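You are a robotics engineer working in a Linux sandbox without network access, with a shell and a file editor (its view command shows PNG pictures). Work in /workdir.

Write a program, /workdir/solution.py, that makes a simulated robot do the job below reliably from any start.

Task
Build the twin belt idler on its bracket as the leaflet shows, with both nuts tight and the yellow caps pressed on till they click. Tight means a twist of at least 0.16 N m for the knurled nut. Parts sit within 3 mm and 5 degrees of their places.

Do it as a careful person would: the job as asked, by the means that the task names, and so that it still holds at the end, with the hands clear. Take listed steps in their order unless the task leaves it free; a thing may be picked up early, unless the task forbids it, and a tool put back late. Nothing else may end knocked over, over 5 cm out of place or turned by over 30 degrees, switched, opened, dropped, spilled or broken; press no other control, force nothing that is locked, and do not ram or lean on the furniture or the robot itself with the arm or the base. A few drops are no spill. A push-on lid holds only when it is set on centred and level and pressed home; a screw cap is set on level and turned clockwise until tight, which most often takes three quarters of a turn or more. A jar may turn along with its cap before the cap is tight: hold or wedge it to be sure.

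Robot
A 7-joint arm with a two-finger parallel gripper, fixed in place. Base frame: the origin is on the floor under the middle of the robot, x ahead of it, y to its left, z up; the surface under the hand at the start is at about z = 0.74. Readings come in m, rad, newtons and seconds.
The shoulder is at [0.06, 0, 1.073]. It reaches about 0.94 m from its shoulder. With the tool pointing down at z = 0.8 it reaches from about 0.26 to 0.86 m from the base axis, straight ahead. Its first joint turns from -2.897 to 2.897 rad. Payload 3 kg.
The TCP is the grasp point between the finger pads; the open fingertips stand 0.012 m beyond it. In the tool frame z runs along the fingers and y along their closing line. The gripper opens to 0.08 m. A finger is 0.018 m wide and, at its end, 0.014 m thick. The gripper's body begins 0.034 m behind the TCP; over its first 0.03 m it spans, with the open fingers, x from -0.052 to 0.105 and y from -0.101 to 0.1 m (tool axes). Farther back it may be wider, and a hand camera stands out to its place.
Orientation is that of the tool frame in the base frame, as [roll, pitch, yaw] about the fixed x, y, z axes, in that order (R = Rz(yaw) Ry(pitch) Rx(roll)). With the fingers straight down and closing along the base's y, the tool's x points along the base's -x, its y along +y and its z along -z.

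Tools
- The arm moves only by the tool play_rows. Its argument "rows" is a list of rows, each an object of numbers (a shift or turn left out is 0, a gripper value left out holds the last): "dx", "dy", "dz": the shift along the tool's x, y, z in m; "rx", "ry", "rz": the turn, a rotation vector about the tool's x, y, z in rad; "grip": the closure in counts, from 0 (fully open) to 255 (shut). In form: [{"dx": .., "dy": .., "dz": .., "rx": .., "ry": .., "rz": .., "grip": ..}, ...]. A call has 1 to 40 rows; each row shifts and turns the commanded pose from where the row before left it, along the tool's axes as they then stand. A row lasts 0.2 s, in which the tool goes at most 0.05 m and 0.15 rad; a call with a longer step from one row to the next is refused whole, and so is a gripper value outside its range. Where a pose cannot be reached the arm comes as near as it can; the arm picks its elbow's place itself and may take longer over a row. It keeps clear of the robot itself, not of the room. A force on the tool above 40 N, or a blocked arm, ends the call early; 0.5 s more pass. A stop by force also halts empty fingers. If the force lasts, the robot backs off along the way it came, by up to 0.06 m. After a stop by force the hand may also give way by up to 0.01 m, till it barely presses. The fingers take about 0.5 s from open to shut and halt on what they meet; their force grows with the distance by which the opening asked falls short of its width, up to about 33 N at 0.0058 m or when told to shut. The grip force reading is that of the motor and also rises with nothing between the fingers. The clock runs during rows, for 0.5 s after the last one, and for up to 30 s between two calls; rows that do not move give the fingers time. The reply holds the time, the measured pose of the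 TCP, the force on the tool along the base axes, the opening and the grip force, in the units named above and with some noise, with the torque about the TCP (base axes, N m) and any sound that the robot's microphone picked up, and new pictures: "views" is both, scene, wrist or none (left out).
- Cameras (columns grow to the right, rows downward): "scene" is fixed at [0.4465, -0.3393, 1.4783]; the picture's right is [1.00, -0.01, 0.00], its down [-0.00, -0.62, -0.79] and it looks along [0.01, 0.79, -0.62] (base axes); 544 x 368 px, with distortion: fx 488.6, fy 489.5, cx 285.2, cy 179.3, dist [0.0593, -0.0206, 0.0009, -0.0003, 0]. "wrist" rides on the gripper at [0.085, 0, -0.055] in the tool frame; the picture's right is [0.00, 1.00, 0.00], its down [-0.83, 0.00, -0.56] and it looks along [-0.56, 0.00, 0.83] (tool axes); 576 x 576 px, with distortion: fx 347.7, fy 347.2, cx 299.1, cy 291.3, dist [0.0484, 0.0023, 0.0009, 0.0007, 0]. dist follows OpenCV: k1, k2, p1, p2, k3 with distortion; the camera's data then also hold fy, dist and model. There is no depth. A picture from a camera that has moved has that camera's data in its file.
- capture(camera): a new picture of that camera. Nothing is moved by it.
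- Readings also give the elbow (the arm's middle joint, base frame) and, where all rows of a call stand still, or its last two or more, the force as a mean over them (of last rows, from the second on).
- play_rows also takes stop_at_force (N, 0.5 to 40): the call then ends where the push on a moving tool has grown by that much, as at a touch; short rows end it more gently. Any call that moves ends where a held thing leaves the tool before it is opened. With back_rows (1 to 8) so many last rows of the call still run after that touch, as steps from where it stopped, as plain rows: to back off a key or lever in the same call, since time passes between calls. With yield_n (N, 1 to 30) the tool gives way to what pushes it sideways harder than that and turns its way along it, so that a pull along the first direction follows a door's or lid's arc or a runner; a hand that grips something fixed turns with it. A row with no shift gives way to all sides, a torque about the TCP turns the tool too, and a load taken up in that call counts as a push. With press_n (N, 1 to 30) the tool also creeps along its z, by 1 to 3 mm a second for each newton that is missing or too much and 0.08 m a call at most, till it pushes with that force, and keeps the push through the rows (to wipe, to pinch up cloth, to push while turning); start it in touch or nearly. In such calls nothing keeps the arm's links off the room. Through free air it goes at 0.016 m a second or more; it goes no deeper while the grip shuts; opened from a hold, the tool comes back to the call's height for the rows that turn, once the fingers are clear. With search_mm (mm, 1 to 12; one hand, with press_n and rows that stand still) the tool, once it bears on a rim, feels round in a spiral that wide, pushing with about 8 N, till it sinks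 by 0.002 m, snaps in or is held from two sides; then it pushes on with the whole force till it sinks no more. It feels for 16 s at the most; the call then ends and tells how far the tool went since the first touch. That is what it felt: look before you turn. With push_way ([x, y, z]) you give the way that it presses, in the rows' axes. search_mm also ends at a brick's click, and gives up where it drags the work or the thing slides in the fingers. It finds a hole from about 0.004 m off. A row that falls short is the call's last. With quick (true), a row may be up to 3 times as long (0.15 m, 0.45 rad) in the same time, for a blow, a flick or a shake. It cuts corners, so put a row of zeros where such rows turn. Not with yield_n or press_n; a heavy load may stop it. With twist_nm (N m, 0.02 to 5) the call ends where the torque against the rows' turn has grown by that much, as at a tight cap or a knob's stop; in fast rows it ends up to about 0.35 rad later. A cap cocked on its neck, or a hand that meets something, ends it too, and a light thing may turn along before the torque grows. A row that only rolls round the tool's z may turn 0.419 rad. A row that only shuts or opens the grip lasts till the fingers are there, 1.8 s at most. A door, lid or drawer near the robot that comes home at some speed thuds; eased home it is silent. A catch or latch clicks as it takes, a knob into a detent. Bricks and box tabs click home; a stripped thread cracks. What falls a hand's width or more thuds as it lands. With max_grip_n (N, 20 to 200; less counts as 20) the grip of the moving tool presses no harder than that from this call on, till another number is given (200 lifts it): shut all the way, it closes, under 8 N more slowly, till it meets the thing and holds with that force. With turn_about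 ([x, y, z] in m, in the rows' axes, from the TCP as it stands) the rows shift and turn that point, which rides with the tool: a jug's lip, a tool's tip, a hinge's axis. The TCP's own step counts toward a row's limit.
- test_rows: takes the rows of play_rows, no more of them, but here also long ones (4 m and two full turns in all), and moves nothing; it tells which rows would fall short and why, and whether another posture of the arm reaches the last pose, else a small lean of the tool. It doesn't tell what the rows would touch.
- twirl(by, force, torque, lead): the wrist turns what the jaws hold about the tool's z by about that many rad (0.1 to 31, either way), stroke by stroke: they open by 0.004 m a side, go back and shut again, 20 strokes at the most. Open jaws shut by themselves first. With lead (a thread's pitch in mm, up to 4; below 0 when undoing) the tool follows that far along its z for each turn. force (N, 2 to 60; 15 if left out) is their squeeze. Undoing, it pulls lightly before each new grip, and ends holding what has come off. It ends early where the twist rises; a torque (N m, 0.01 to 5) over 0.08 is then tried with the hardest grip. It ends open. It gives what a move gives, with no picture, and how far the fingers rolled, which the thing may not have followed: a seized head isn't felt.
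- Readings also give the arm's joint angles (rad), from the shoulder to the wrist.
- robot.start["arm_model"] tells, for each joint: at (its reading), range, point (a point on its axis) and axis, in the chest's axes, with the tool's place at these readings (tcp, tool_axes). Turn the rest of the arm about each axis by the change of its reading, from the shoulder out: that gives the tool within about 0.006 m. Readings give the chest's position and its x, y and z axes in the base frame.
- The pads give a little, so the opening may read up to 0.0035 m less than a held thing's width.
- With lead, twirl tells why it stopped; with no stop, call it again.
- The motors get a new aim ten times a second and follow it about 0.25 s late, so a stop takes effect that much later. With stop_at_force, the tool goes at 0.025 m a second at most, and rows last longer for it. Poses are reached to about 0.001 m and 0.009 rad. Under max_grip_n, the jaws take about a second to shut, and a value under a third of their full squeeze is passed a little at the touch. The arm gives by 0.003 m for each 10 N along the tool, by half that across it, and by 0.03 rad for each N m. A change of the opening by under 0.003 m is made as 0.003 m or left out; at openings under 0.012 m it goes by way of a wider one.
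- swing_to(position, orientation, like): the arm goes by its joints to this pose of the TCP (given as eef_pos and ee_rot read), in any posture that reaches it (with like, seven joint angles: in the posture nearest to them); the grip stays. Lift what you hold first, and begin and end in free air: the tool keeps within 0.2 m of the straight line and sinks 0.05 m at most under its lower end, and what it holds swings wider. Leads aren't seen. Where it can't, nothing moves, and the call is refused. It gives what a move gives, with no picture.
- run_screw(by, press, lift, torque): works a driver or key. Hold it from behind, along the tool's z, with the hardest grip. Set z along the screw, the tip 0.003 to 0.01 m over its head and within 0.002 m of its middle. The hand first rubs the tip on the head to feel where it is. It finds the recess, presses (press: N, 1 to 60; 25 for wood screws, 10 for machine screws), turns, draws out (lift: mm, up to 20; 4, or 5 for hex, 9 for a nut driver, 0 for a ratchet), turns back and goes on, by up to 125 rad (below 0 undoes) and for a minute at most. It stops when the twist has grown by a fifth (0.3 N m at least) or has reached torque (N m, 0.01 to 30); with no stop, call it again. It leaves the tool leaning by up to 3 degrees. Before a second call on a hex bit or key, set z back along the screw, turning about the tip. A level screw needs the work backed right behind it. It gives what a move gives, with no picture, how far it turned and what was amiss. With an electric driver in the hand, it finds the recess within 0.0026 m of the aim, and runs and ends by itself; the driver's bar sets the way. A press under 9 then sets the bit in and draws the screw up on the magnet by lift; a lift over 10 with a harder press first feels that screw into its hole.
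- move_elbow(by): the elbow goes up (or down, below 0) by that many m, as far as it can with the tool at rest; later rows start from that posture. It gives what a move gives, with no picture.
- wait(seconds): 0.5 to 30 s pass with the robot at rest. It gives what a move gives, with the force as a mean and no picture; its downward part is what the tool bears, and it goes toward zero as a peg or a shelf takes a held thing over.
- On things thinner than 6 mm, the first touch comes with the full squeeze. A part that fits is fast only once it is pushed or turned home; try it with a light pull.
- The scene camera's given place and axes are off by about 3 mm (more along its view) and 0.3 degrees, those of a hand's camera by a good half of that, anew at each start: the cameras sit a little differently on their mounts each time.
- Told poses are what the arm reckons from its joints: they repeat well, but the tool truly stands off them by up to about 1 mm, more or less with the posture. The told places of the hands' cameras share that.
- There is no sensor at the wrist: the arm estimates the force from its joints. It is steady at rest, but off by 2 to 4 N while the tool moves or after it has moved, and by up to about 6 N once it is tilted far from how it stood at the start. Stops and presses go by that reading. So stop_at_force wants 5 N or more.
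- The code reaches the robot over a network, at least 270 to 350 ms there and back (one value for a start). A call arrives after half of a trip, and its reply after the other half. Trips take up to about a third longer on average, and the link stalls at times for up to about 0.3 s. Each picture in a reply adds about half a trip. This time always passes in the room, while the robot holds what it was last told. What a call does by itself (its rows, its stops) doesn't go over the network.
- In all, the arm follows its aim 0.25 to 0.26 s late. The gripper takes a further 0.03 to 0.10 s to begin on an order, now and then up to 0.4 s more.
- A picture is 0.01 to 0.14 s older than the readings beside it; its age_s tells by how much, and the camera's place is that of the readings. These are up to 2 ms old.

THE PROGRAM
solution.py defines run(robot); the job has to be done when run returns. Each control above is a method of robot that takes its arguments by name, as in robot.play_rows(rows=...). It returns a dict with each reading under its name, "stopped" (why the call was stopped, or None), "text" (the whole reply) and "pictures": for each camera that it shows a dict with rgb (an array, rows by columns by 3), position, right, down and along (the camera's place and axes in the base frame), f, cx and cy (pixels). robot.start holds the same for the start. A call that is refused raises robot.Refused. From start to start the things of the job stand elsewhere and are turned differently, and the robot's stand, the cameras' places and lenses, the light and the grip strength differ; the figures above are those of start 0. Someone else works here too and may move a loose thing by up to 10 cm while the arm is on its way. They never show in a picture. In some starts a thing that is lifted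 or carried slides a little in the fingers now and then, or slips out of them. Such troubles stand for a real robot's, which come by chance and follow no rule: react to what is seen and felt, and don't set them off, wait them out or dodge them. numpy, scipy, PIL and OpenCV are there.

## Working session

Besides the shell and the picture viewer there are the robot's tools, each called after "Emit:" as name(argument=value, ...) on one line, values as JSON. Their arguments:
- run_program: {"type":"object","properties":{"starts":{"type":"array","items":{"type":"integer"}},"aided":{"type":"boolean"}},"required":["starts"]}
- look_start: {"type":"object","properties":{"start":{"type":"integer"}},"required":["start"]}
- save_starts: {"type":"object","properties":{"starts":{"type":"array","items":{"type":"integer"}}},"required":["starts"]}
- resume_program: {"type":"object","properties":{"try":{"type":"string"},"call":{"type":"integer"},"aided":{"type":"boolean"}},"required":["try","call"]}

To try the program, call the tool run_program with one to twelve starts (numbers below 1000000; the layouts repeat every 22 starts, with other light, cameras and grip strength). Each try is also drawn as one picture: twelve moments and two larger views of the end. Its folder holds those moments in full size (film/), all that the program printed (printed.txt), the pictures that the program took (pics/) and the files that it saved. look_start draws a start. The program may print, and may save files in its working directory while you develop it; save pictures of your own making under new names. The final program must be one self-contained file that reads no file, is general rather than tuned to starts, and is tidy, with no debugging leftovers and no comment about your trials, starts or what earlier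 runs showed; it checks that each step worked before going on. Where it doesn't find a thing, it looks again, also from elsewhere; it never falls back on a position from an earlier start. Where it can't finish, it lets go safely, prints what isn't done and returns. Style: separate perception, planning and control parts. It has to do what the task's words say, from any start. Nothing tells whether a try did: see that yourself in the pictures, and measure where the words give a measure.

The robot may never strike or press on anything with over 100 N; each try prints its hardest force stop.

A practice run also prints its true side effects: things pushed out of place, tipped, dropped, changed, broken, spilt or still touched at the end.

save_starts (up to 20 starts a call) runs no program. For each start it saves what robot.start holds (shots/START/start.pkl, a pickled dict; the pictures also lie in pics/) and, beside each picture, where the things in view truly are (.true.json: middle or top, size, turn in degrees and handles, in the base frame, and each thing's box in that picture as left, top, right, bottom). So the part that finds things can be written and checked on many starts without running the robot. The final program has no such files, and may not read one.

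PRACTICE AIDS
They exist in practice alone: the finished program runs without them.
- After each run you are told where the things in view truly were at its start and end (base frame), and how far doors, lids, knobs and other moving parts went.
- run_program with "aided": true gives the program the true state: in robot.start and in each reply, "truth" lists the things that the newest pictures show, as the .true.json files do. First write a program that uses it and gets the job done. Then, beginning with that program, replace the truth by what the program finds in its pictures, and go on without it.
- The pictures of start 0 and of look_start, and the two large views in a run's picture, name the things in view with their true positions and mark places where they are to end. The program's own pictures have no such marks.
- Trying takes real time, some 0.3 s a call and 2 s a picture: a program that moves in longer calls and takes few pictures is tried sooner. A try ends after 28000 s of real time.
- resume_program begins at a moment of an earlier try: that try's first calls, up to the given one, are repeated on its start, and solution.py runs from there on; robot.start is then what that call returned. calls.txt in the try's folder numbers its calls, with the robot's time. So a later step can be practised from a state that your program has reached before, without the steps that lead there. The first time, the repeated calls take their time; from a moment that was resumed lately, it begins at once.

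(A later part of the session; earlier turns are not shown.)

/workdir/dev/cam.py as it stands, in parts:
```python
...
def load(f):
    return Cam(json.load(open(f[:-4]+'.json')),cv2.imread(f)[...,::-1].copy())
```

View /workdir/pics/c_012.png

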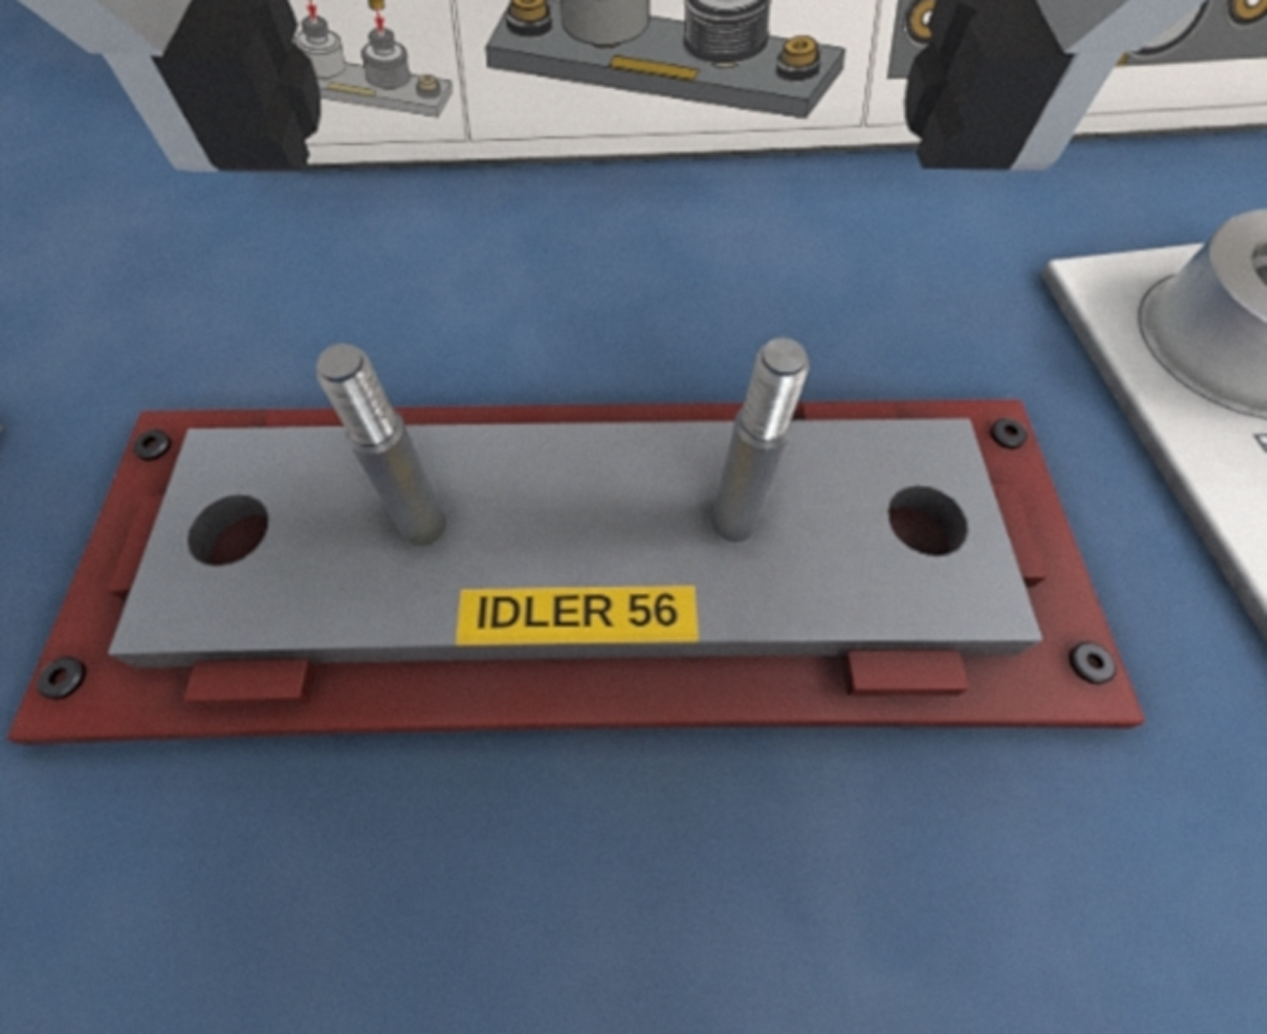

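View /workdir/pics/c_013.png

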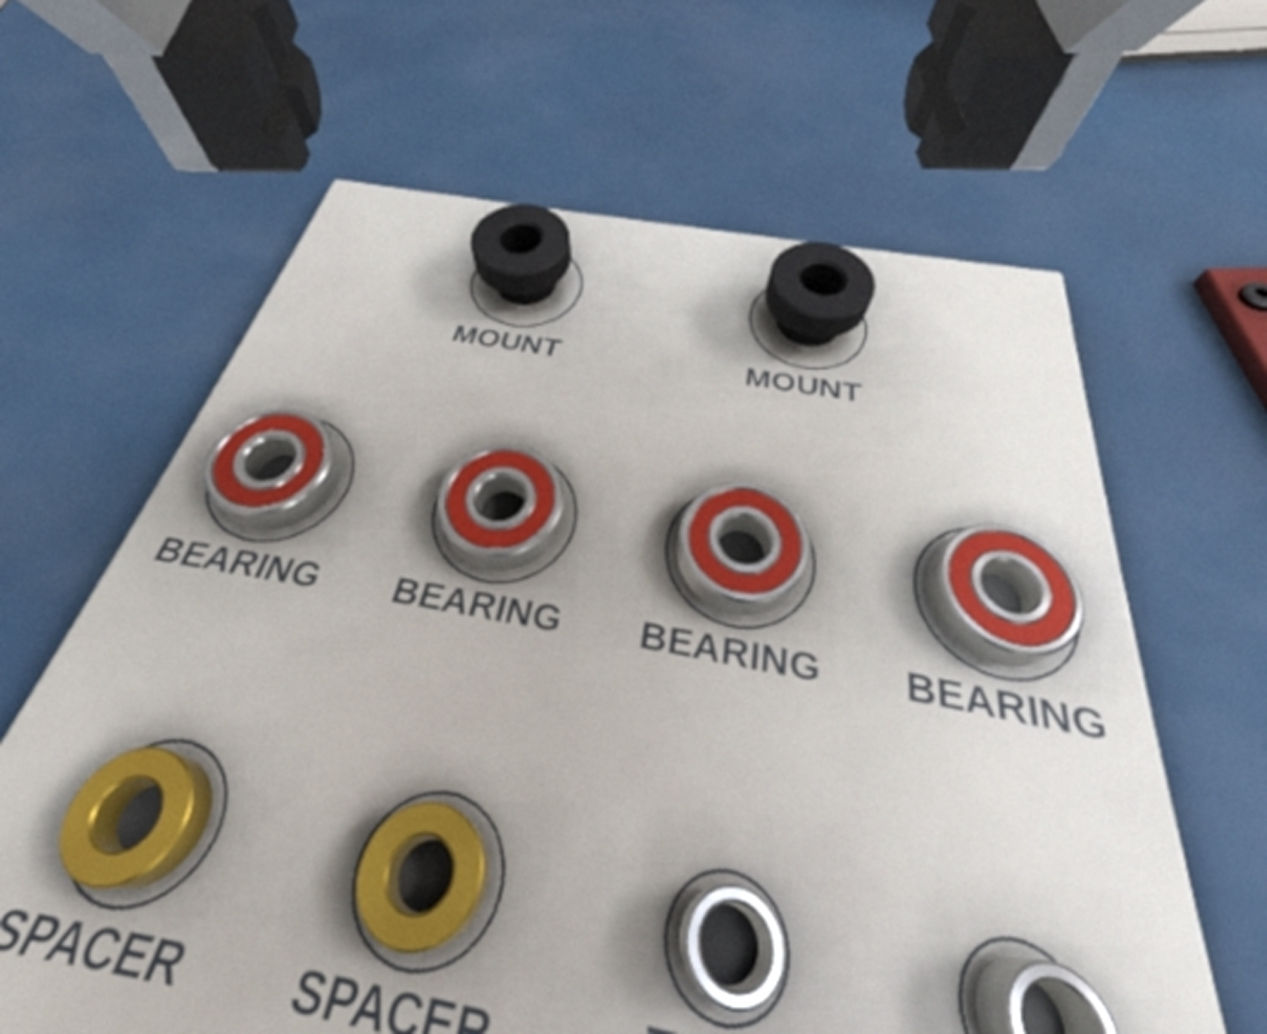

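View /workdir/pics/c_015.png

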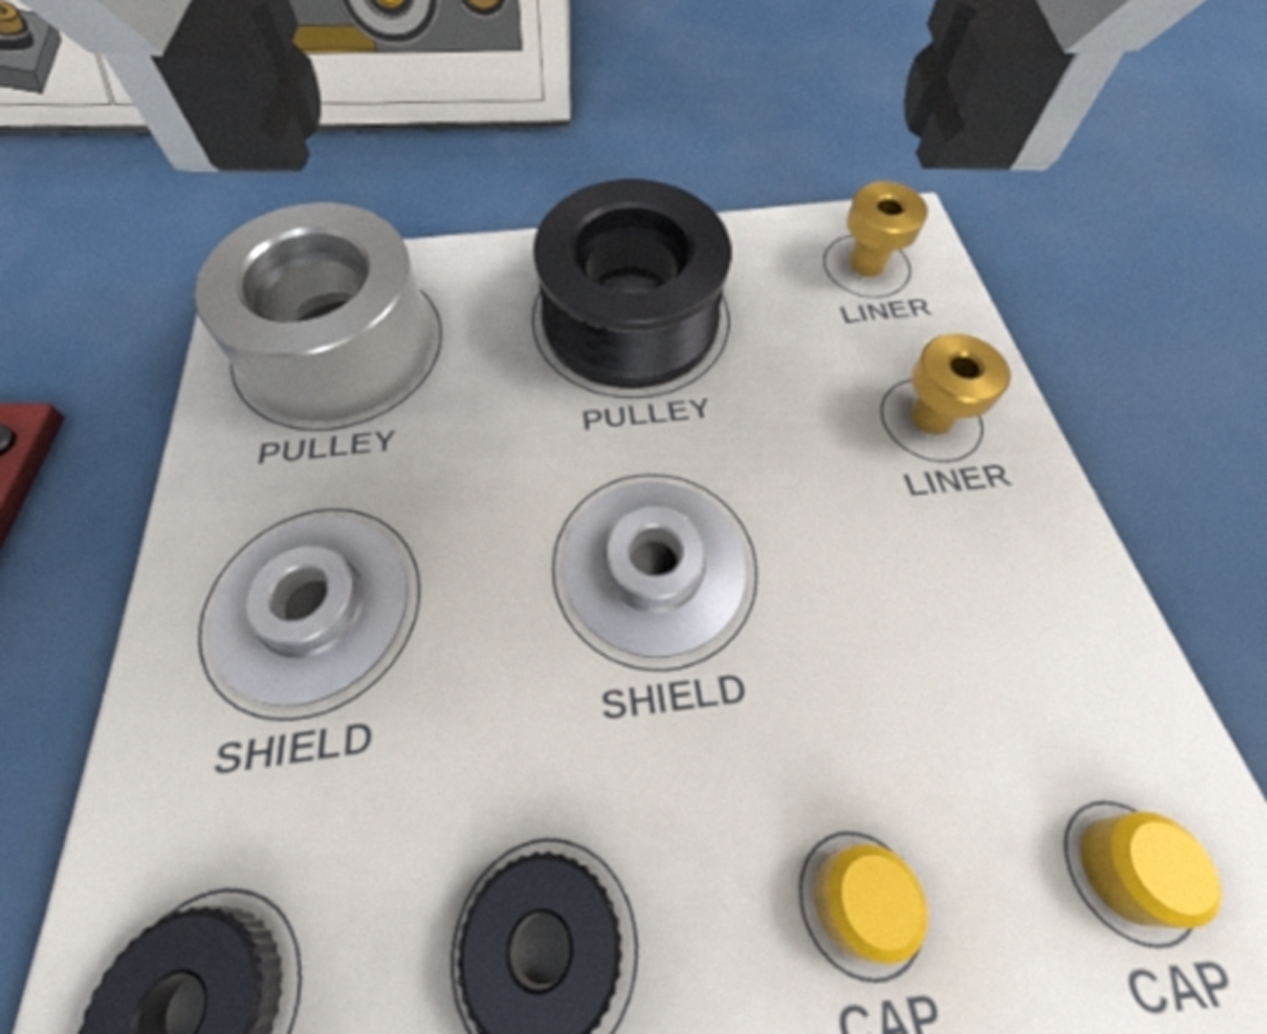

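```bash
cd /workdir; python3 - <<'E'
import pickle,numpy as np,json
from scipy.spatial.transform import Rotation as Rot
np.set_printoptions(precision=4,suppress=True,linewidth=200)
for i in range(22):
    d=pickle.load(open(f'shots/{i}/start.pkl','rb'));w=d['pictures']['wrist'];s=d['pictures']['scene']
    R=Rot.from_euler('xyz',d['ee_rot']).as_matrix()
    T=json.load(open(f'shots/{i}/pics/000_scene.true.json'))['things']
    C=np.array([t['centre'][:2] for t in T]); r=np.linalg.norm(C-[0.06,0],axis=1)
    print(i,R.T@(w['position']-d['eef_pos']),R.T@w['along'],w['f'],w['fy'],w['cx'],w['cy'],w['dist'][:2],s['f'],s['cx'],'r',r.min().round(3),r.max().round(3),'az',np.degrees(np.arctan2(C[:,1],C[:,0]-.06)).mean().round(), d['eef_pos'])
E
python3 - <<'E'
import cv2,numpy as np
ims=[cv2.imread(f'/workdir/shots/{i}/pics/000_wrist.png')[360:520] for i in (0,1,5,8)]
im=np.vstack(ims).astype(float)/255
cv2.imwrite('/workdir/pics/t.png',cv2.resize((im**0.55*255).astype(np.uint8),None,fx=2,fy=2,interpolation=cv2.INTER_CUBIC))
E
```

```text
0 [ 0.0849  0.0001 -0.0558] [-0.561   0.0008  0.8279] 347.7 347.2 299.1 291.3 [0.0484 0.0023] 488.6 285.2 r 0.634 0.838 az 59.0 [0.0741, 0.4201, 0.991]
1 [ 0.0851  0.0001 -0.0556] [-0.5619  0.0001  0.8272] 347.7 347.2 299.1 291.3 [0.0484 0.0023] 431.7 285.2 r 0.641 0.855 az 60.0 [0.4642, 0.1405, 1.0028]
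2 [ 0.0847 -0.0003 -0.0556] [-0.5617 -0.      0.8274] 347.7 347.2 299.1 291.3 [0.0484 0.0023] 453.0 285.2 r 0.68 0.842 az 59.0 [0.0908, 0.4657, 1.0722]
3 [ 0.0853  0.0001 -0.0559] [-0.5625  0.0013  0.8269] 347.7 347.2 299.1 291.3 [0.0484 0.0023] 401.5 285.2 r 0.62 0.86 az 50.0 [0.3927, 0.2841, 0.9893]
4 [ 0.0849  0.0002 -0.0557] [-0.562   0.0006  0.8271] 347.7 347.2 299.1 291.3 [0.0484 0.0023] 506.0 285.2 r 0.612 0.85 az 56.0 [0.427, 0.3176, 1.0258]
5 [ 0.085  -0.     -0.0555] [-0.563   0.0007  0.8264] 347.7 347.2 299.1 291.3 [0.0484 0.0023] 426.0 285.2 r 0.593 0.832 az 12.0 [0.3932, 0.3853, 1.0842]
6 [ 0.0851 -0.0002 -0.0555] [-0.5616 -0.0003  0.8275] 347.7 347.2 299.1 291.3 [0.0484 0.0023] 365.3 285.2 r 0.662 0.84 az 60.0 [0.423, 0.2425, 1.008]
7 [ 0.0847  0.0002 -0.0554] [-0.5637  0.0003  0.826 ] 347.7 347.2 299.1 291.3 [0.0484 0.0023] 487.0 285.2 r 0.649 0.868 az 59.0 [0.0145, 0.533, 1.0354]
8 [ 0.0848  0.     -0.0554] [-0.5631 -0.0005  0.8264] 347.7 347.2 299.1 291.3 [0.0484 0.0023] 436.9 285.2 r 0.619 0.849 az 12.0 [0.4146, 0.1264, 1.0671]
9 [ 0.0849  0.0003 -0.0553] [-0.5643 -0.0011  0.8256] 347.7 347.2 299.1 291.3 [0.0484 0.0023] 359.8 285.2 r 0.615 0.821 az 10.0 [0.4263, -0.3185, 0.9887]
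10 [ 0.0849 -0.0001 -0.0554] [-0.5631 -0.0018  0.8264] 347.7 347.2 299.1 291.3 [0.0484 0.0023] 464.6 285.2 r 0.605 0.815 az 60.0 [0.3249, 0.4289, 1.0079]
11 [ 0.0849 -0.0002 -0.0557] [-0.5617  0.0006  0.8273] 347.7 347.2 299.1 291.3 [0.0484 0.0023] 382.4 285.2 r 0.624 0.812 az 60.0 [0.4248, 0.2446, 1.0586]
12 [ 0.0849  0.     -0.0556] [-0.563  -0.0009  0.8264] 347.7 347.2 299.1 291.3 [0.0484 0.0023] 466.1 285.2 r 0.643 0.827 az 58.0 [0.0152, 0.5269, 1.0719]
13 [ 0.0853  0.0001 -0.0553] [-0.5629  0.0006  0.8265] 347.7 347.2 299.1 291.3 [0.0484 0.0023] 480.1 285.2 r 0.651 0.858 az 58.0 [0.0769, 0.3933, 1.0074]
14 [ 0.0849  0.0003 -0.0555] [-0.5625 -0.001   0.8268] 347.7 347.2 299.1 291.3 [0.0484 0.0023] 371.6 285.2 r 0.619 0.812 az 58.0 [0.4686, 0.1252, 1.0044]
15 [ 0.085   0.0002 -0.0556] [-0.5617 -0.0012  0.8273] 347.7 347.2 299.1 291.3 [0.0484 0.0023] 493.9 285.2 r 0.641 0.838 az 58.0 [0.4584, 0.2608, 1.0461]
16 [ 0.0852  0.0001 -0.0552] [-0.5614  0.0007  0.8276] 347.7 347.2 299.1 291.3 [0.0484 0.0023] 455.4 285.2 r 0.626 0.85 az 58.0 [0.0423, 0.469, 1.0094]
17 [ 0.085   0.0001 -0.0555] [-0.5619 -0.0011  0.8272] 347.7 347.2 299.1 291.3 [0.0484 0.0023] 444.3 285.2 r 0.668 0.848 az 59.0 [0.4381, 0.2078, 1.0768]
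18 [ 0.0852  0.0002 -0.0554] [-0.5615 -0.0023  0.8275] 347.7 347.2 299.1 291.3 [0.0484 0.0023] 459.7 285.2 r 0.634 0.838 az 59.0 [0.0217, 0.3947, 1.0931]
19 [ 0.085   0.0003 -0.0554] [-0.5629  0.0015  0.8265] 347.7 347.2 299.1 291.3 [0.0484 0.0023] 462.5 285.2 r 0.646 0.816 az 60.0 [0.1544, 0.3907, 1.0796]
20 [ 0.0851  0.0001 -0.0555] [-0.5622 -0.0004  0.8269] 347.7 347.2 299.1 291.3 [0.0484 0.0023] 451.3 285.2 r 0.64 0.826 az 57.0 [0.4024, 0.0839, 1.0338]
21 [ 0.0853  0.     -0.0557] [-0.5608  0.0001  0.8279] 347.7 347.2 299.1 291.3 [0.0484 0.0023] 445.5 285.2 r 0.587 0.868 az 61.0 [0.0312, 0.4897, 1.0114]
```

View /workdir/pics/t.png

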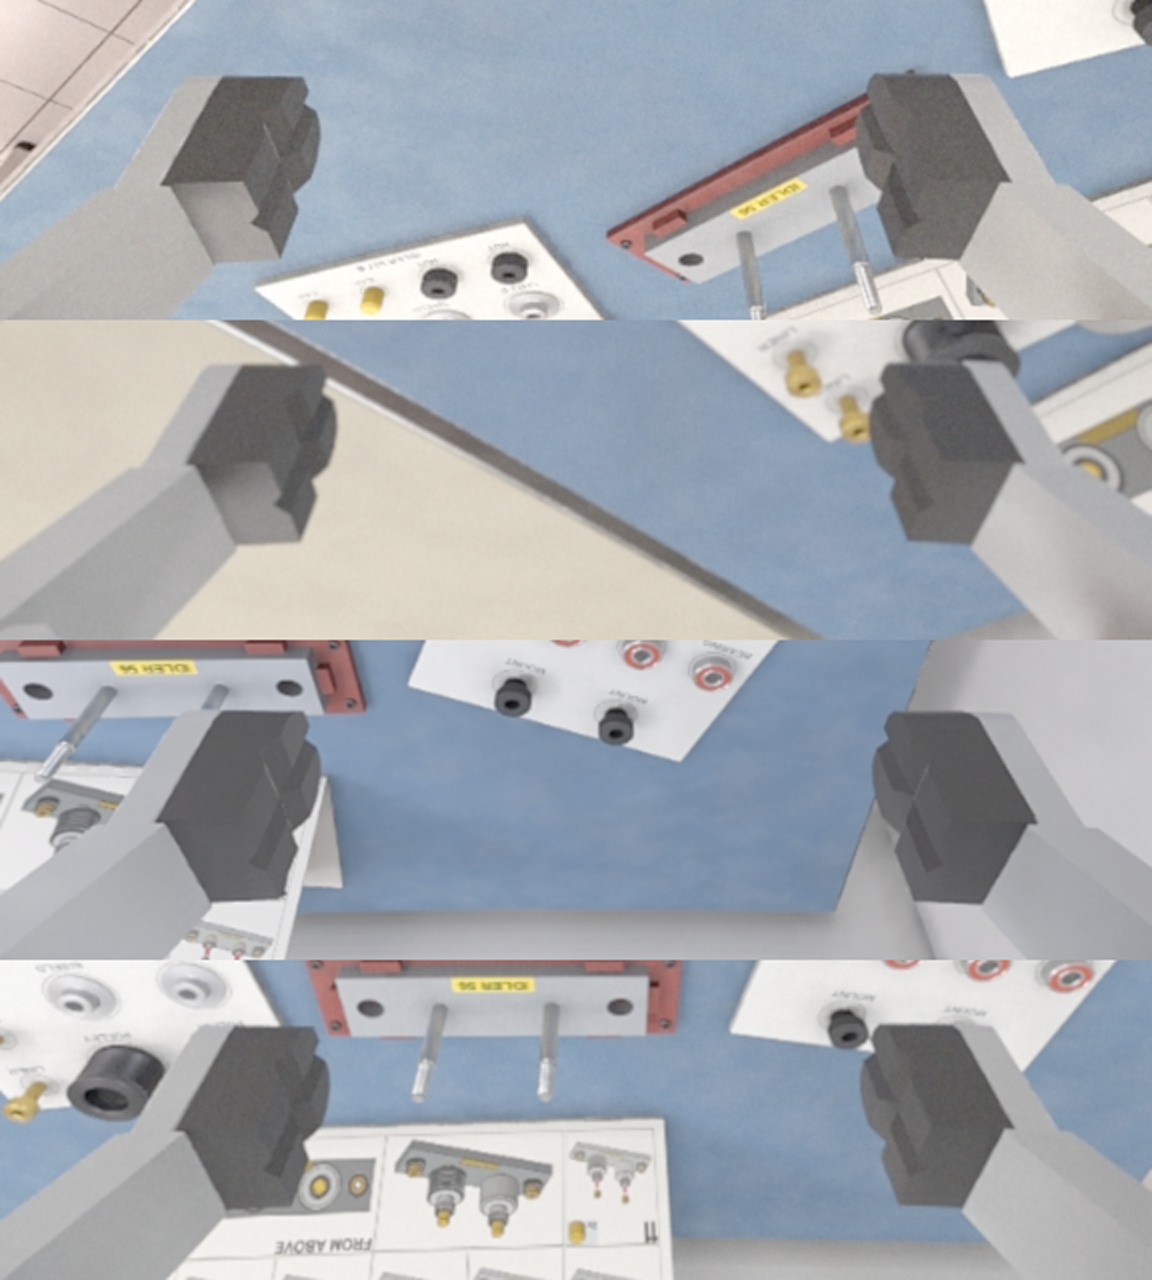

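```bash
cd /workdir; cat > dev/exlib.py <<'E'
import numpy as np, json, pickle
from scipy.spatial.transform import Rotation as Rot
np.set_printoptions(precision=4,suppress=True,linewidth=200)
DOWN=np.diag([-1.,1,-1])
def Rz(a): return Rot.from_euler('z',a).as_matrix()
def Ry(a): return Rot.from_euler('y',a).as_matrix()
def Rx(a): return Rot.from_euler('x',a).as_matrix()
class Arm:
    def __init__(s,robot):
        s.r=robot; s.last=robot.start; s.log=[s.last]; s.sync()
    def sync(s):
        s.p=np.array(s.last['eef_pos'],float); s.R=Rot.from_euler('xyz',s.last['ee_rot']).as_matrix()
    def call(s,name,tag='',**kw):
        s.last=r=getattr(s.r,name)(**kw); r['tag']=tag; s.log.append(r); s.sync()
        std=('clock','eef_pos','ee_rot','contact_force','mean force','torque','gripper_width','grip_force','joint angles','elbow','joints allow','chest')
        ex=[l for l in r['text'].split('\n') if not l.startswith(std)]
        print(len(s.log)-1,tag,r['clock'],r['eef_pos'],r['ee_rot'],'F',r.get('mean force',r['contact_force']),'T',r['torque'],'w',r['gripper_width'],r['grip_force'],ex)
        return r
    def go(s,p,R=None,views='none',still=2,step=0.04,tag='',grip=None,**kw):
        p=np.array(p,float); R=s.R if R is None else R
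        rv=Rot.from_matrix(s.R.T@R).as_rotvec()
        n=max(1,int(np.ceil(np.linalg.norm(p-s.p)/step)),int(np.ceil(np.linalg.norm(rv)/0.12)))
        rows=[];Rc=s.R.copy()
        for i in range(n):
            d=Rc.T@((p-s.p)/n); w=rv/n
            rows.append(dict(dx=d[0],dy=d[1],dz=d[2],rx=w[0],ry=w[1],rz=w[2]))
            Rc=Rc@Rot.from_rotvec(w).as_matrix()
        if grip is not None: rows[0]['grip']=grip
        rows+=[dict(dx=0.)]*still
        return s.call('play_rows',tag+' '+str(p),rows=rows,views=views,**kw)
    def grip(s,g,n=4,**kw):
        return s.call('play_rows','grip%d'%g,rows=[dict(grip=g)]+[dict(dx=0.)]*n,**kw)
    def save(s): pickle.dump(s.log,open('log.pkl','wb'))
E
cat dev/exlib.py > solution.py; cat >> solution.py <<'E'
def run(robot):
    a=Arm(robot)
    B=np.array([0.75,0.042,0.76])
    def look(t,d,R,tag):
        off=R@np.array([0.085,0,-0.055]); al=R@np.array([-0.5,0,0.866])
        a.go(np.array(t)-al*d-off,R,'wrist',still=4,tag=tag)
    for yaw,d in ((0,.32),(0.9,.24),(0.45,.19),(0,.19),(-0.45,.19),(-0.9,.24)):
        look(B,d,Rz(yaw)@DOWN,'br')
    look(B,0.22,Ry(0.35)@DOWN,'br')
    look(B+[0,0,0.03],0.2,Ry(-0.6)@DOWN,'br')
    look(B,0.24,Rx(0.4)@DOWN,'br')
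    look(B,0.24,Rx(-0.4)@DOWN,'br')
    a.go([0.75,0.13,0.88],DOWN,'wrist',still=4,tag='br')
    a.go([0.75,0.0,0.88],DOWN,'wrist',still=4,tag='br')
    for d in [(0,0,0)]*2+[(0.0003,0,0)]*5+[(-0.0003,0,0)]*5+[(0,0.0003,0)]*5+[(0,-0.0003,0)]*5+[(0,0,0.01),(0,0,-0.01),(0,0,-0.03),(0,0,0.03),(0,0,0)]:
        a.call('play_rows',str(d),rows=[dict(dx=d[0],dy=d[1],dz=d[2]),dict(dx=0),dict(dx=0)])
    a.go([0.68,0.1,0.92],DOWN)
    for t in ([0.62,0.40,0.755],[0.75,0.36,0.755]):
        look(t,0.16,Ry(-0.55)@DOWN,'A')
        look(t,0.14,Rz(0.6)@DOWN,'A')
        look(t,0.14,Rz(-0.6)@DOWN,'A')
    a.go([0.6,0.2,0.92],DOWN);a.go([0.6,-0.1,0.92],DOWN)
    for t in ([0.68,-0.25,0.755],[0.79,-0.21,0.77],[0.80,-0.32,0.77]):
        look(t,0.17,Ry(-0.55)@DOWN,'B')
        look(t,0.15,Rz(0.6)@DOWN,'B')
        look(t,0.15,Rz(-0.6)@DOWN,'B')
    a.save()
E
```

```text
(no output)
```

Emit:
run_program(starts=[8], aided=true)

```text
start 8: the program ran to its end; ended at 134 s after 57 calls; force stops 0; side effects: none; picture: runs/005_start8/film.png
truly, at the start (base frame, m): spacer ring middle [0.631, 0.476, 0.753], turned -100.0 degrees; ball bearing middle [0.711, 0.469, 0.753], turned -100.0 degrees; ball bearing middle [0.689, 0.347, 0.753], turned -100.0 degrees; distance tube middle [0.609, 0.358, 0.755], turned -100.0 degrees; plain pulley middle [0.809, -0.166, 0.764], turned -83.0 degrees; dust shield middle [0.727, -0.176, 0.753], turned -83.0 degrees; rubber mount middle [0.781, 0.408, 0.758], turned -100.0 degrees; mount liner middle [0.841, -0.334, 0.761], turned -83.0 degrees; spacer ring middle [0.62, 0.417, 0.753], turned -100.0 degrees; ball bearing middle [0.7, 0.408, 0.753], turned -100.0 degrees; ball bearing middle [0.678, 0.286, 0.753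], turned -100.0 degrees; distance tube middle [0.599, 0.304, 0.755], turned -100.0 degrees; ribbed pulley middle [0.819, -0.256, 0.764], turned -83.0 degrees; dust shield middle [0.737, -0.26, 0.753], turned -83.0 degrees; rubber mount middle [0.765, 0.319, 0.758], turned -100.0 degrees; mount liner middle [0.781, -0.341, 0.761], turned -83.0 degrees
truly, at the end (base frame, m): spacer ring middle [0.631, 0.476, 0.753], turned -100.0 degrees; ball bearing middle [0.711, 0.469, 0.753], turned -100.0 degrees; ball bearing middle [0.689, 0.347, 0.753], turned -100.0 degrees; plain pulley middle [0.809, -0.166, 0.764], turned -83.0 degrees; dust shield middle [0.727, -0.176, 0.753], turned -83.0 degrees; rubber mount middle [0.781, 0.408, 0.758], turned -100.0 degrees; mount liner middle [0.841, -0.334, 0.761], turned -83.0 degrees; spacer ring middle [0.62, 0.417, 0.753], turned -100.0 degrees; ball bearing middle [0.7, 0.408, 0.753], turned -100.0 degrees; ball bearing middle [0.678, 0.286, 0.753], turned -100.0 degrees; ribbed pulley middle [0.819, -0.256, 0.764], turned -83.0 degrees; dust shield middle [0.737, -0.26, 0.753], turned -83.0 degrees; rubber mount middle [0.765, 0.319, 0.758], turned -100.0 degrees; mount liner middle [0.781, -0.341, 0.761], turned -83.0 degrees; knurled nut middle [0.652, -0.173, 0.754], turned -83.0 degrees; thread cap middle [0.667, -0.299, 0.755], turned -83.0 degrees
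[0.5806 0.4    0.8289] 82.2 [0.5819, 0.4005, 0.8312] [3.138, 0.552, 3.142] F [0.43, 0.2, -0.89] T [0.37, 0.12, 0.04] w 0.08 0.1 []
42 A [0.6324 0.4085 0.8212] 85.5 [0.6321, 0.4081, 0.8206] [3.135, 0.002, -2.548] F [-1.47, 1.23, 1.62] T [0.08, -0.07, -0.09] w 0.08 0.0 []
43 A [0.6324 0.3915 0.8212] 89.3 [0.6324, 0.3919, 0.822] [3.142, 0.003, 2.541] F [-0.5, 0.94, 0.64] T [0.1, -0.05, -0.27] w 0.08 0.1 []
44 A [0.7106 0.36   0.8289] 92.5 [0.7108, 0.3601, 0.8287] [-3.14, 0.544, -3.138] F [-2.23, 0.45, 0.13] T [0.25, 0.04, -0.14] w 0.08 0.0 []
45 A [0.7624 0.3685 0.8212] 95.8 [0.7622, 0.369, 0.8209] [-3.135, 0.004, -2.543] F [-2.0, 1.41, 0.3] T [0.02, -0.03, -0.1] w 0.08 0.2 []
46 A [0.7624 0.3515 0.8212] 99.6 [0.7623, 0.351, 0.8218] [3.138, 0.002, 2.541] F [-0.98, 1.66, -1.21] T [0.23, -0.08, -0.1] w 0.08 0.0 []
47  [0.6  0.2  0.92] 102.5 [0.6008, 0.2004, 0.9205] [3.14, -0.007, 3.14] F [-0.61, -0.02, -0.23] T [-0.05, -0.05, -0.15] w 0.08 0.1 []
48  [ 0.6  -0.1   0.92] 105.4 [0.6009, -0.1012, 0.9202] [-3.138, 0.0, -3.142] F [-0.65, 1.44, 1.79] T [-0.23, 0.08, -0.19] w 0.08 0.1 []
49 B [ 0.6318 -0.25    0.8336] 108.0 [0.6323, -0.2488, 0.8339] [3.138, 0.548, -3.136] F [-0.97, 0.78, -0.39] T [0.28, -0.06, -0.24] w 0.08 0.1 []
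50 B [ 0.6883 -0.2444  0.8299] 111.4 [0.6882, -0.2455, 0.8302] [-3.138, 0.005, -2.55] F [-0.41, 1.08, 0.19] T [0.19, -0.02, -0.19] w 0.08 0.0 []
51 B [ 0.6883 -0.2556  0.8299] 115.3 [0.6886, -0.2548, 0.8296] [-3.136, -0.003, 2.545] F [-1.17, 1.33, -0.34] T [0.11, 0.23, 0.01] w 0.08 0.0 []
52 B [ 0.7418 -0.21    0.8486] 118.5 [0.7418, -0.2099, 0.8488] [3.137, 0.555, 3.14] F [-1.63, 1.03, -0.36] T [0.16, -0.04, -0.29] w 0.08 0.0 []
53 B [ 0.7983 -0.2044  0.8449] 121.8 [0.798, -0.2053, 0.8448] [-3.138, -0.003, -2.545] F [-1.97, 0.33, 0.31] T [0.3, -0.12, -0.06] w 0.08 0.1 []
54 B [ 0.7983 -0.2156  0.8449] 125.6 [0.7985, -0.2154, 0.8449] [3.14, -0.005, 2.541] F [-0.91, 1.01, 0.53] T [0.13, 0.0, -0.08] w 0.08 0.0 []
55 B [ 0.7518 -0.32    0.8486] 128.9 [0.7518, -0.32, 0.8491] [3.14, 0.552, -3.141] F [0.05, 2.09, 1.1] T [0.09, 0.24, -0.1] w 0.08 0.1 []
56 B [ 0.8083 -0.3144  0.8449] 132.2 [0.8062, -0.3144, 0.8453] [-3.133, 0.016, -2.557] F [-1.32, 0.42, -0.49] T [0.2, 0.0, -0.09] w 0.08 0.0 []
57 B [ 0.8083 -0.3256  0.8449] 134.1 [0.8043, -0.3165, 0.8449] [-3.139, 0.011, -2.913] F [-1.7, -1.5, 0.3] T [0.3, 0.03, 0.07] w 0.08 0.0 ['out of reach, approached as far as the arm can: row 4 (row 4: the arm is stretched; short by 0.003 m and 0.122 rad)']
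```

```bash
cd /workdir; ls runs; ls runs/005*; cut -c1-170 runs/005*/printed.txt | head -42
```

```text
002_start1
004_start8
005_start8
calls.txt
film
film.png
log.pkl
pics
printed.txt
solution.py
1 br [0.675  0.042  0.9821] 3.1 [0.6751, 0.0417, 0.982] [3.142, 0.0, -3.14] F [-1.4, 1.25, -0.36] T [0.13, -0.05, -0.01] w 0.08 0.0 []
2 br [0.7282 0.0146 0.9128] 6.6 [0.7277, 0.0146, 0.9141] [-3.141, -0.004, -2.244] F [0.06, -1.04, 1.33] T [0.35, 0.16, -0.09] w 0.08 0.1 []
3 br [0.741  0.0377 0.8695] 9.2 [0.7413, 0.0377, 0.869] [3.14, 0.003, -2.691] F [-1.33, 1.56, -0.07] T [-0.06, -0.16, -0.1] w 0.08 0.1 []
4 br [0.74   0.042  0.8695] 11.9 [0.7401, 0.0425, 0.8702] [-3.141, 0.002, -3.14] F [0.47, -0.17, 0.57] T [0.26, 0.2, -0.18] w 0.08 0.0 []
5 br [0.741  0.0463 0.8695] 14.6 [0.741, 0.0456, 0.8692] [3.138, -0.002, 2.69] F [0.69, 0.82, 0.66] T [0.08, 0.15, 0.06] w 0.08 0.0 []
6 br [0.7282 0.0694 0.9128] 17.3 [0.728, 0.0701, 0.9122] [3.14, 0.0, 2.246] F [-0.7, 0.56, -0.45] T [0.36, 0.09, -0.01] w 0.08 0.0 []
7 br [0.773  0.042  0.8959] 20.8 [0.7729, 0.0418, 0.8965] [-3.139, -0.351, 3.136] F [-2.26, 0.44, -0.24] T [0.08, 0.06, -0.09] w 0.08 0.1 []
8 br [0.6709 0.042  0.8791] 24.3 [0.6706, 0.0415, 0.8794] [3.141, 0.6, 3.14] F [-1.36, 0.06, -0.97] T [0.17, -0.29, 0.03] w 0.08 0.0 []
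9 br [ 0.715  -0.0175  0.9008] 27.4 [0.7156, -0.0168, 0.9005] [2.74, 0.002, -3.14] F [-1.23, 1.42, -0.42] T [0.06, 0.17, -0.28] w 0.08 0.1 []
10 br [0.715  0.1015 0.9008] 30.7 [0.7143, 0.1014, 0.9008] [-2.735, -0.002, -3.14] F [-0.13, 0.34, 1.06] T [0.33, 0.04, -0.22] w 0.08 0.0 []
11 br [0.75 0.13 0.88] 33.3 [0.7502, 0.1298, 0.8805] [-3.141, -0.001, 3.142] F [-1.59, 0.75, 0.39] T [0.31, 0.14, -0.06] w 0.08 0.0 []
12 br [0.75 0.   0.88] 36.0 [0.7496, 0.0004, 0.8791] [-3.141, -0.001, 3.142] F [-1.82, 0.47, 0.71] T [0.33, -0.13, -0.39] w 0.08 0.1 []
13 (0, 0, 0) 37.7 [0.7496, 0.0004, 0.8792] [-3.141, -0.001, 3.142] F [-2.15, 0.41, 0.86] T [0.3, -0.14, -0.38] w 0.08 0.1 []
14 (0, 0, 0) 39.2 [0.7496, 0.0004, 0.8792] [-3.141, -0.001, 3.142] F [-2.16, 0.41, 0.9] T [0.33, -0.13, -0.38] w 0.08 0.1 []
15 (0.0003, 0, 0) 40.7 [0.7496, 0.0004, 0.8792] [-3.141, -0.001, 3.142] F [-2.18, 0.41, 0.89] T [0.34, -0.13, -0.38] w 0.08 0.1 []
16 (0.0003, 0, 0) 42.2 [0.7496, 0.0004, 0.8792] [-3.141, -0.001, 3.142] F [-2.17, 0.4, 0.89] T [0.33, -0.13, -0.38] w 0.08 0.1 []
17 (0.0003, 0, 0) 43.7 [0.7484, 0.0011, 0.8793] [-3.141, -0.001, 3.142] F [-2.46, 1.14, 1.25] T [0.12, -0.3, -0.19] w 0.08 0.1 []
18 (0.0003, 0, 0) 45.2 [0.7484, 0.0011, 0.8793] [-3.141, -0.001, 3.142] F [-2.43, 1.24, 1.26] T [0.15, -0.32, -0.2] w 0.08 0.0 []
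19 (0.0003, 0, 0) 46.7 [0.748, 0.0002, 0.8792] [-3.141, -0.001, 3.142] F [0.52, 0.49, 0.19] T [0.34, 0.09, 0.01] w 0.08 0.0 []
20 (-0.0003, 0, 0) 48.2 [0.748, 0.0002, 0.8792] [-3.141, -0.001, 3.142] F [0.71, 0.56, 0.18] T [0.36, 0.07, 0.01] w 0.08 0.1 []
21 (-0.0003, 0, 0) 49.7 [0.7487, 0.001, 0.8789] [-3.141, -0.001, 3.142] F [2.03, 0.24, 0.49] T [0.29, 0.32, -0.04] w 0.08 0.0 []
22 (-0.0003, 0, 0) 51.2 [0.7487, 0.001, 0.8789] [-3.141, -0.001, 3.142] F [2.19, 0.09, 0.52] T [0.29, 0.32, -0.03] w 0.08 0.0 []
23 (-0.0003, 0, 0) 52.7 [0.7493, 0.0003, 0.8791] [-3.141, -0.001, 3.142] F [-0.23, 2.04, 1.52] T [0.04, -0.11, 0.23] w 0.08 0.1 []
24 (-0.0003, 0, 0) 54.2 [0.7493, 0.0003, 0.8791] [-3.141, -0.001, 3.142] F [-0.25, 2.06, 1.51] T [0.03, -0.12, 0.23] w 0.08 0.0 []
25 (0, 0.0003, 0) 55.6 [0.7493, 0.0004, 0.8791] [-3.141, -0.001, 3.142] F [-0.26, 2.08, 1.51] T [0.04, -0.12, 0.23] w 0.08 0.0 []
26 (0, 0.0003, 0) 57.1 [0.7499, 0.0012, 0.879] [-3.141, -0.001, 3.142] F [-0.78, 0.06, 0.92] T [0.46, -0.13, -0.04] w 0.08 0.0 []
27 (0, 0.0003, 0) 58.7 [0.7499, 0.0012, 0.879] [-3.141, -0.001, 3.142] F [-0.83, -0.31, 0.83] T [0.47, -0.15, -0.03] w 0.08 0.0 []
28 (0, 0.0003, 0) 60.2 [0.7493, 0.0017, 0.879] [-3.141, -0.001, 3.142] F [0.65, 0.13, 1.1] T [0.52, 0.15, -0.03] w 0.08 0.0 []
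29 (0, 0.0003, 0) 61.6 [0.7493, 0.0017, 0.8789] [-3.141, -0.001, 3.142] F [0.78, 0.1, 1.13] T [0.52, 0.14, -0.03] w 0.08 0.1 []
30 (0, -0.0003, 0) 63.2 [0.7493, 0.0017, 0.8789] [-3.141, -0.001, 3.142] F [0.76, 0.08, 1.15] T [0.5, 0.15, -0.03] w 0.08 0.1 []
31 (0, -0.0003, 0) 64.6 [0.7493, 0.0017, 0.8789] [-3.141, -0.001, 3.142] F [0.78, 0.07, 1.14] T [0.52, 0.14, -0.03] w 0.08 0.0 []
32 (0, -0.0003, 0) 66.2 [0.75, 0.001, 0.8789] [-3.141, -0.001, 3.142] F [-1.64, 1.06, 0.61] T [0.26, -0.08, 0.0] w 0.08 0.0 []
33 (0, -0.0003, 0) 67.6 [0.75, 0.0011, 0.8789] [-3.141, -0.001, 3.142] F [-1.6, 1.02, 0.63] T [0.25, -0.08, 0.0] w 0.08 0.2 []
34 (0, -0.0003, 0) 69.1 [0.7494, 0.0004, 0.8789] [-3.141, -0.001, 3.142] F [-0.73, -0.06, -0.07] T [0.25, 0.18, -0.18] w 0.08 0.1 []
35 (0, 0, 0.01) 70.6 [0.7494, 0.0002, 0.8691] [-3.141, -0.001, 3.142] F [0.56, 1.06, 1.01] T [0.28, 0.18, 0.03] w 0.08 0.1 []
36 (0, 0, -0.01) 72.1 [0.7493, 0.0002, 0.8792] [-3.141, -0.001, 3.142] F [1.01, 0.58, -0.98] T [-0.1, 0.21, -0.17] w 0.08 0.0 []
37 (0, 0, -0.03) 73.6 [0.7496, 0.0006, 0.9089] [-3.141, -0.001, 3.142] F [-0.93, 0.85, -0.09] T [0.19, 0.13, -0.22] w 0.08 0.0 []
38 (0, 0, 0.03) 75.1 [0.7495, 0.0001, 0.879] [-3.141, -0.001, 3.142] F [-0.6, -0.36, 2.04] T [0.33, 0.07, -0.07] w 0.08 0.0 []
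39 (0, 0, 0) 76.6 [0.7495, 0.0001, 0.8791] [-3.141, -0.001, 3.142] F [-1.19, -0.97, 2.77] T [0.33, 0.07, -0.07] w 0.08 0.1 []
40  [0.68 0.1  0.92] 78.7 [0.6799, 0.1005, 0.9199] [-3.141, -0.001, 3.142] F [0.21, 0.86, -0.66] T [0.26, 0.07, -0.05] w 0.08 0.0 []
41 A [0.5806 0.4    0.8289] 82.2 [0.5819, 0.4005, 0.8312] [3.138, 0.552, 3.142] F [0.43, 0.2, -0.89] T [0.37, 0.12, 0.04] w 0.08 0.1 []
42 A [0.6324 0.4085 0.8212] 85.5 [0.6321, 0.4081, 0.8206] [3.135, 0.002, -2.548] F [-1.47, 1.23, 1.62] T [0.08, -0.07, -0.09] w 0.08 0.0 []
```

```bash
cd /workdir; cat > dev/show.py <<'E'
import sys,pickle,cv2,numpy as np
# show.py log out cols scale crop(x0,y0,x1,y1) idx...
L=pickle.load(open(sys.argv[1],'rb')); cols=int(sys.argv[3]); sc=float(sys.argv[4]); x0,y0,x1,y1=map(int,sys.argv[5].split(','))
ims=[]
for k in sys.argv[6:]:
    cam='wrist'
    if k[0]=='s': cam='scene';k=k[1:]
    im=L[int(k)]['pictures'][cam]['rgb'][...,::-1]
    if cam=='wrist': im=im[y0:y1,x0:x1][::-1,::-1]
    im=cv2.resize(im,None,fx=sc,fy=sc,interpolation=cv2.INTER_CUBIC)
    im=((im/255.)**0.8*255).astype(np.uint8)
    cv2.putText(im,k,(3,16),0,0.6,(0,255,255),2); ims.append(im)
h=max(i.shape[0] for i in ims); w=max(i.shape[1] for i in ims)
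M=np.zeros(((len(ims)+cols-1)//cols*h,cols*w,3),np.uint8)
for k,i in enumerate(ims): M[k//cols*h:k//cols*h+i.shape[0],k%cols*w:k%cols*w+i.shape[1]]=i
cv2.imwrite(sys.argv[2],M)
E
python3 dev/show.py runs/005_start8/log.pkl pics/t.png 2 1.6 0,130,576,430 8 7 41 44 49 52 55 53
python3 - <<'E'
import json,numpy as np,glob
R={}
for i in range(22):
    T=json.load(open(f'/workdir/shots/{i}/pics/000_scene.true.json'))['things']
    for t in T: R.setdefault(t['name'],[]).append(np.hypot(t['centre'][0]-.06,t['centre'][1]))
for k,v in R.items(): print(k,np.round(np.percentile(v,[0,25,50,75,90,100]),3))
E
```

```text
spacer ring [0.651 0.68  0.697 0.725 0.758 0.786]
ball bearing [0.653 0.723 0.747 0.768 0.791 0.832]
distance tube [0.587 0.635 0.65  0.671 0.68  0.69 ]
plain pulley [0.675 0.728 0.755 0.769 0.786 0.8  ]
dust shield [0.593 0.659 0.677 0.698 0.712 0.747]
rubber mount [0.746 0.805 0.821 0.838 0.85  0.868]
mount liner [0.665 0.727 0.771 0.799 0.825 0.868]
ribbed pulley [0.689 0.741 0.759 0.788 0.8   0.826]
knurled nut [0.612 0.614 0.616 0.618 0.619 0.62 ]
thread cap [0.693 0.693 0.693 0.693 0.693 0.693]
```

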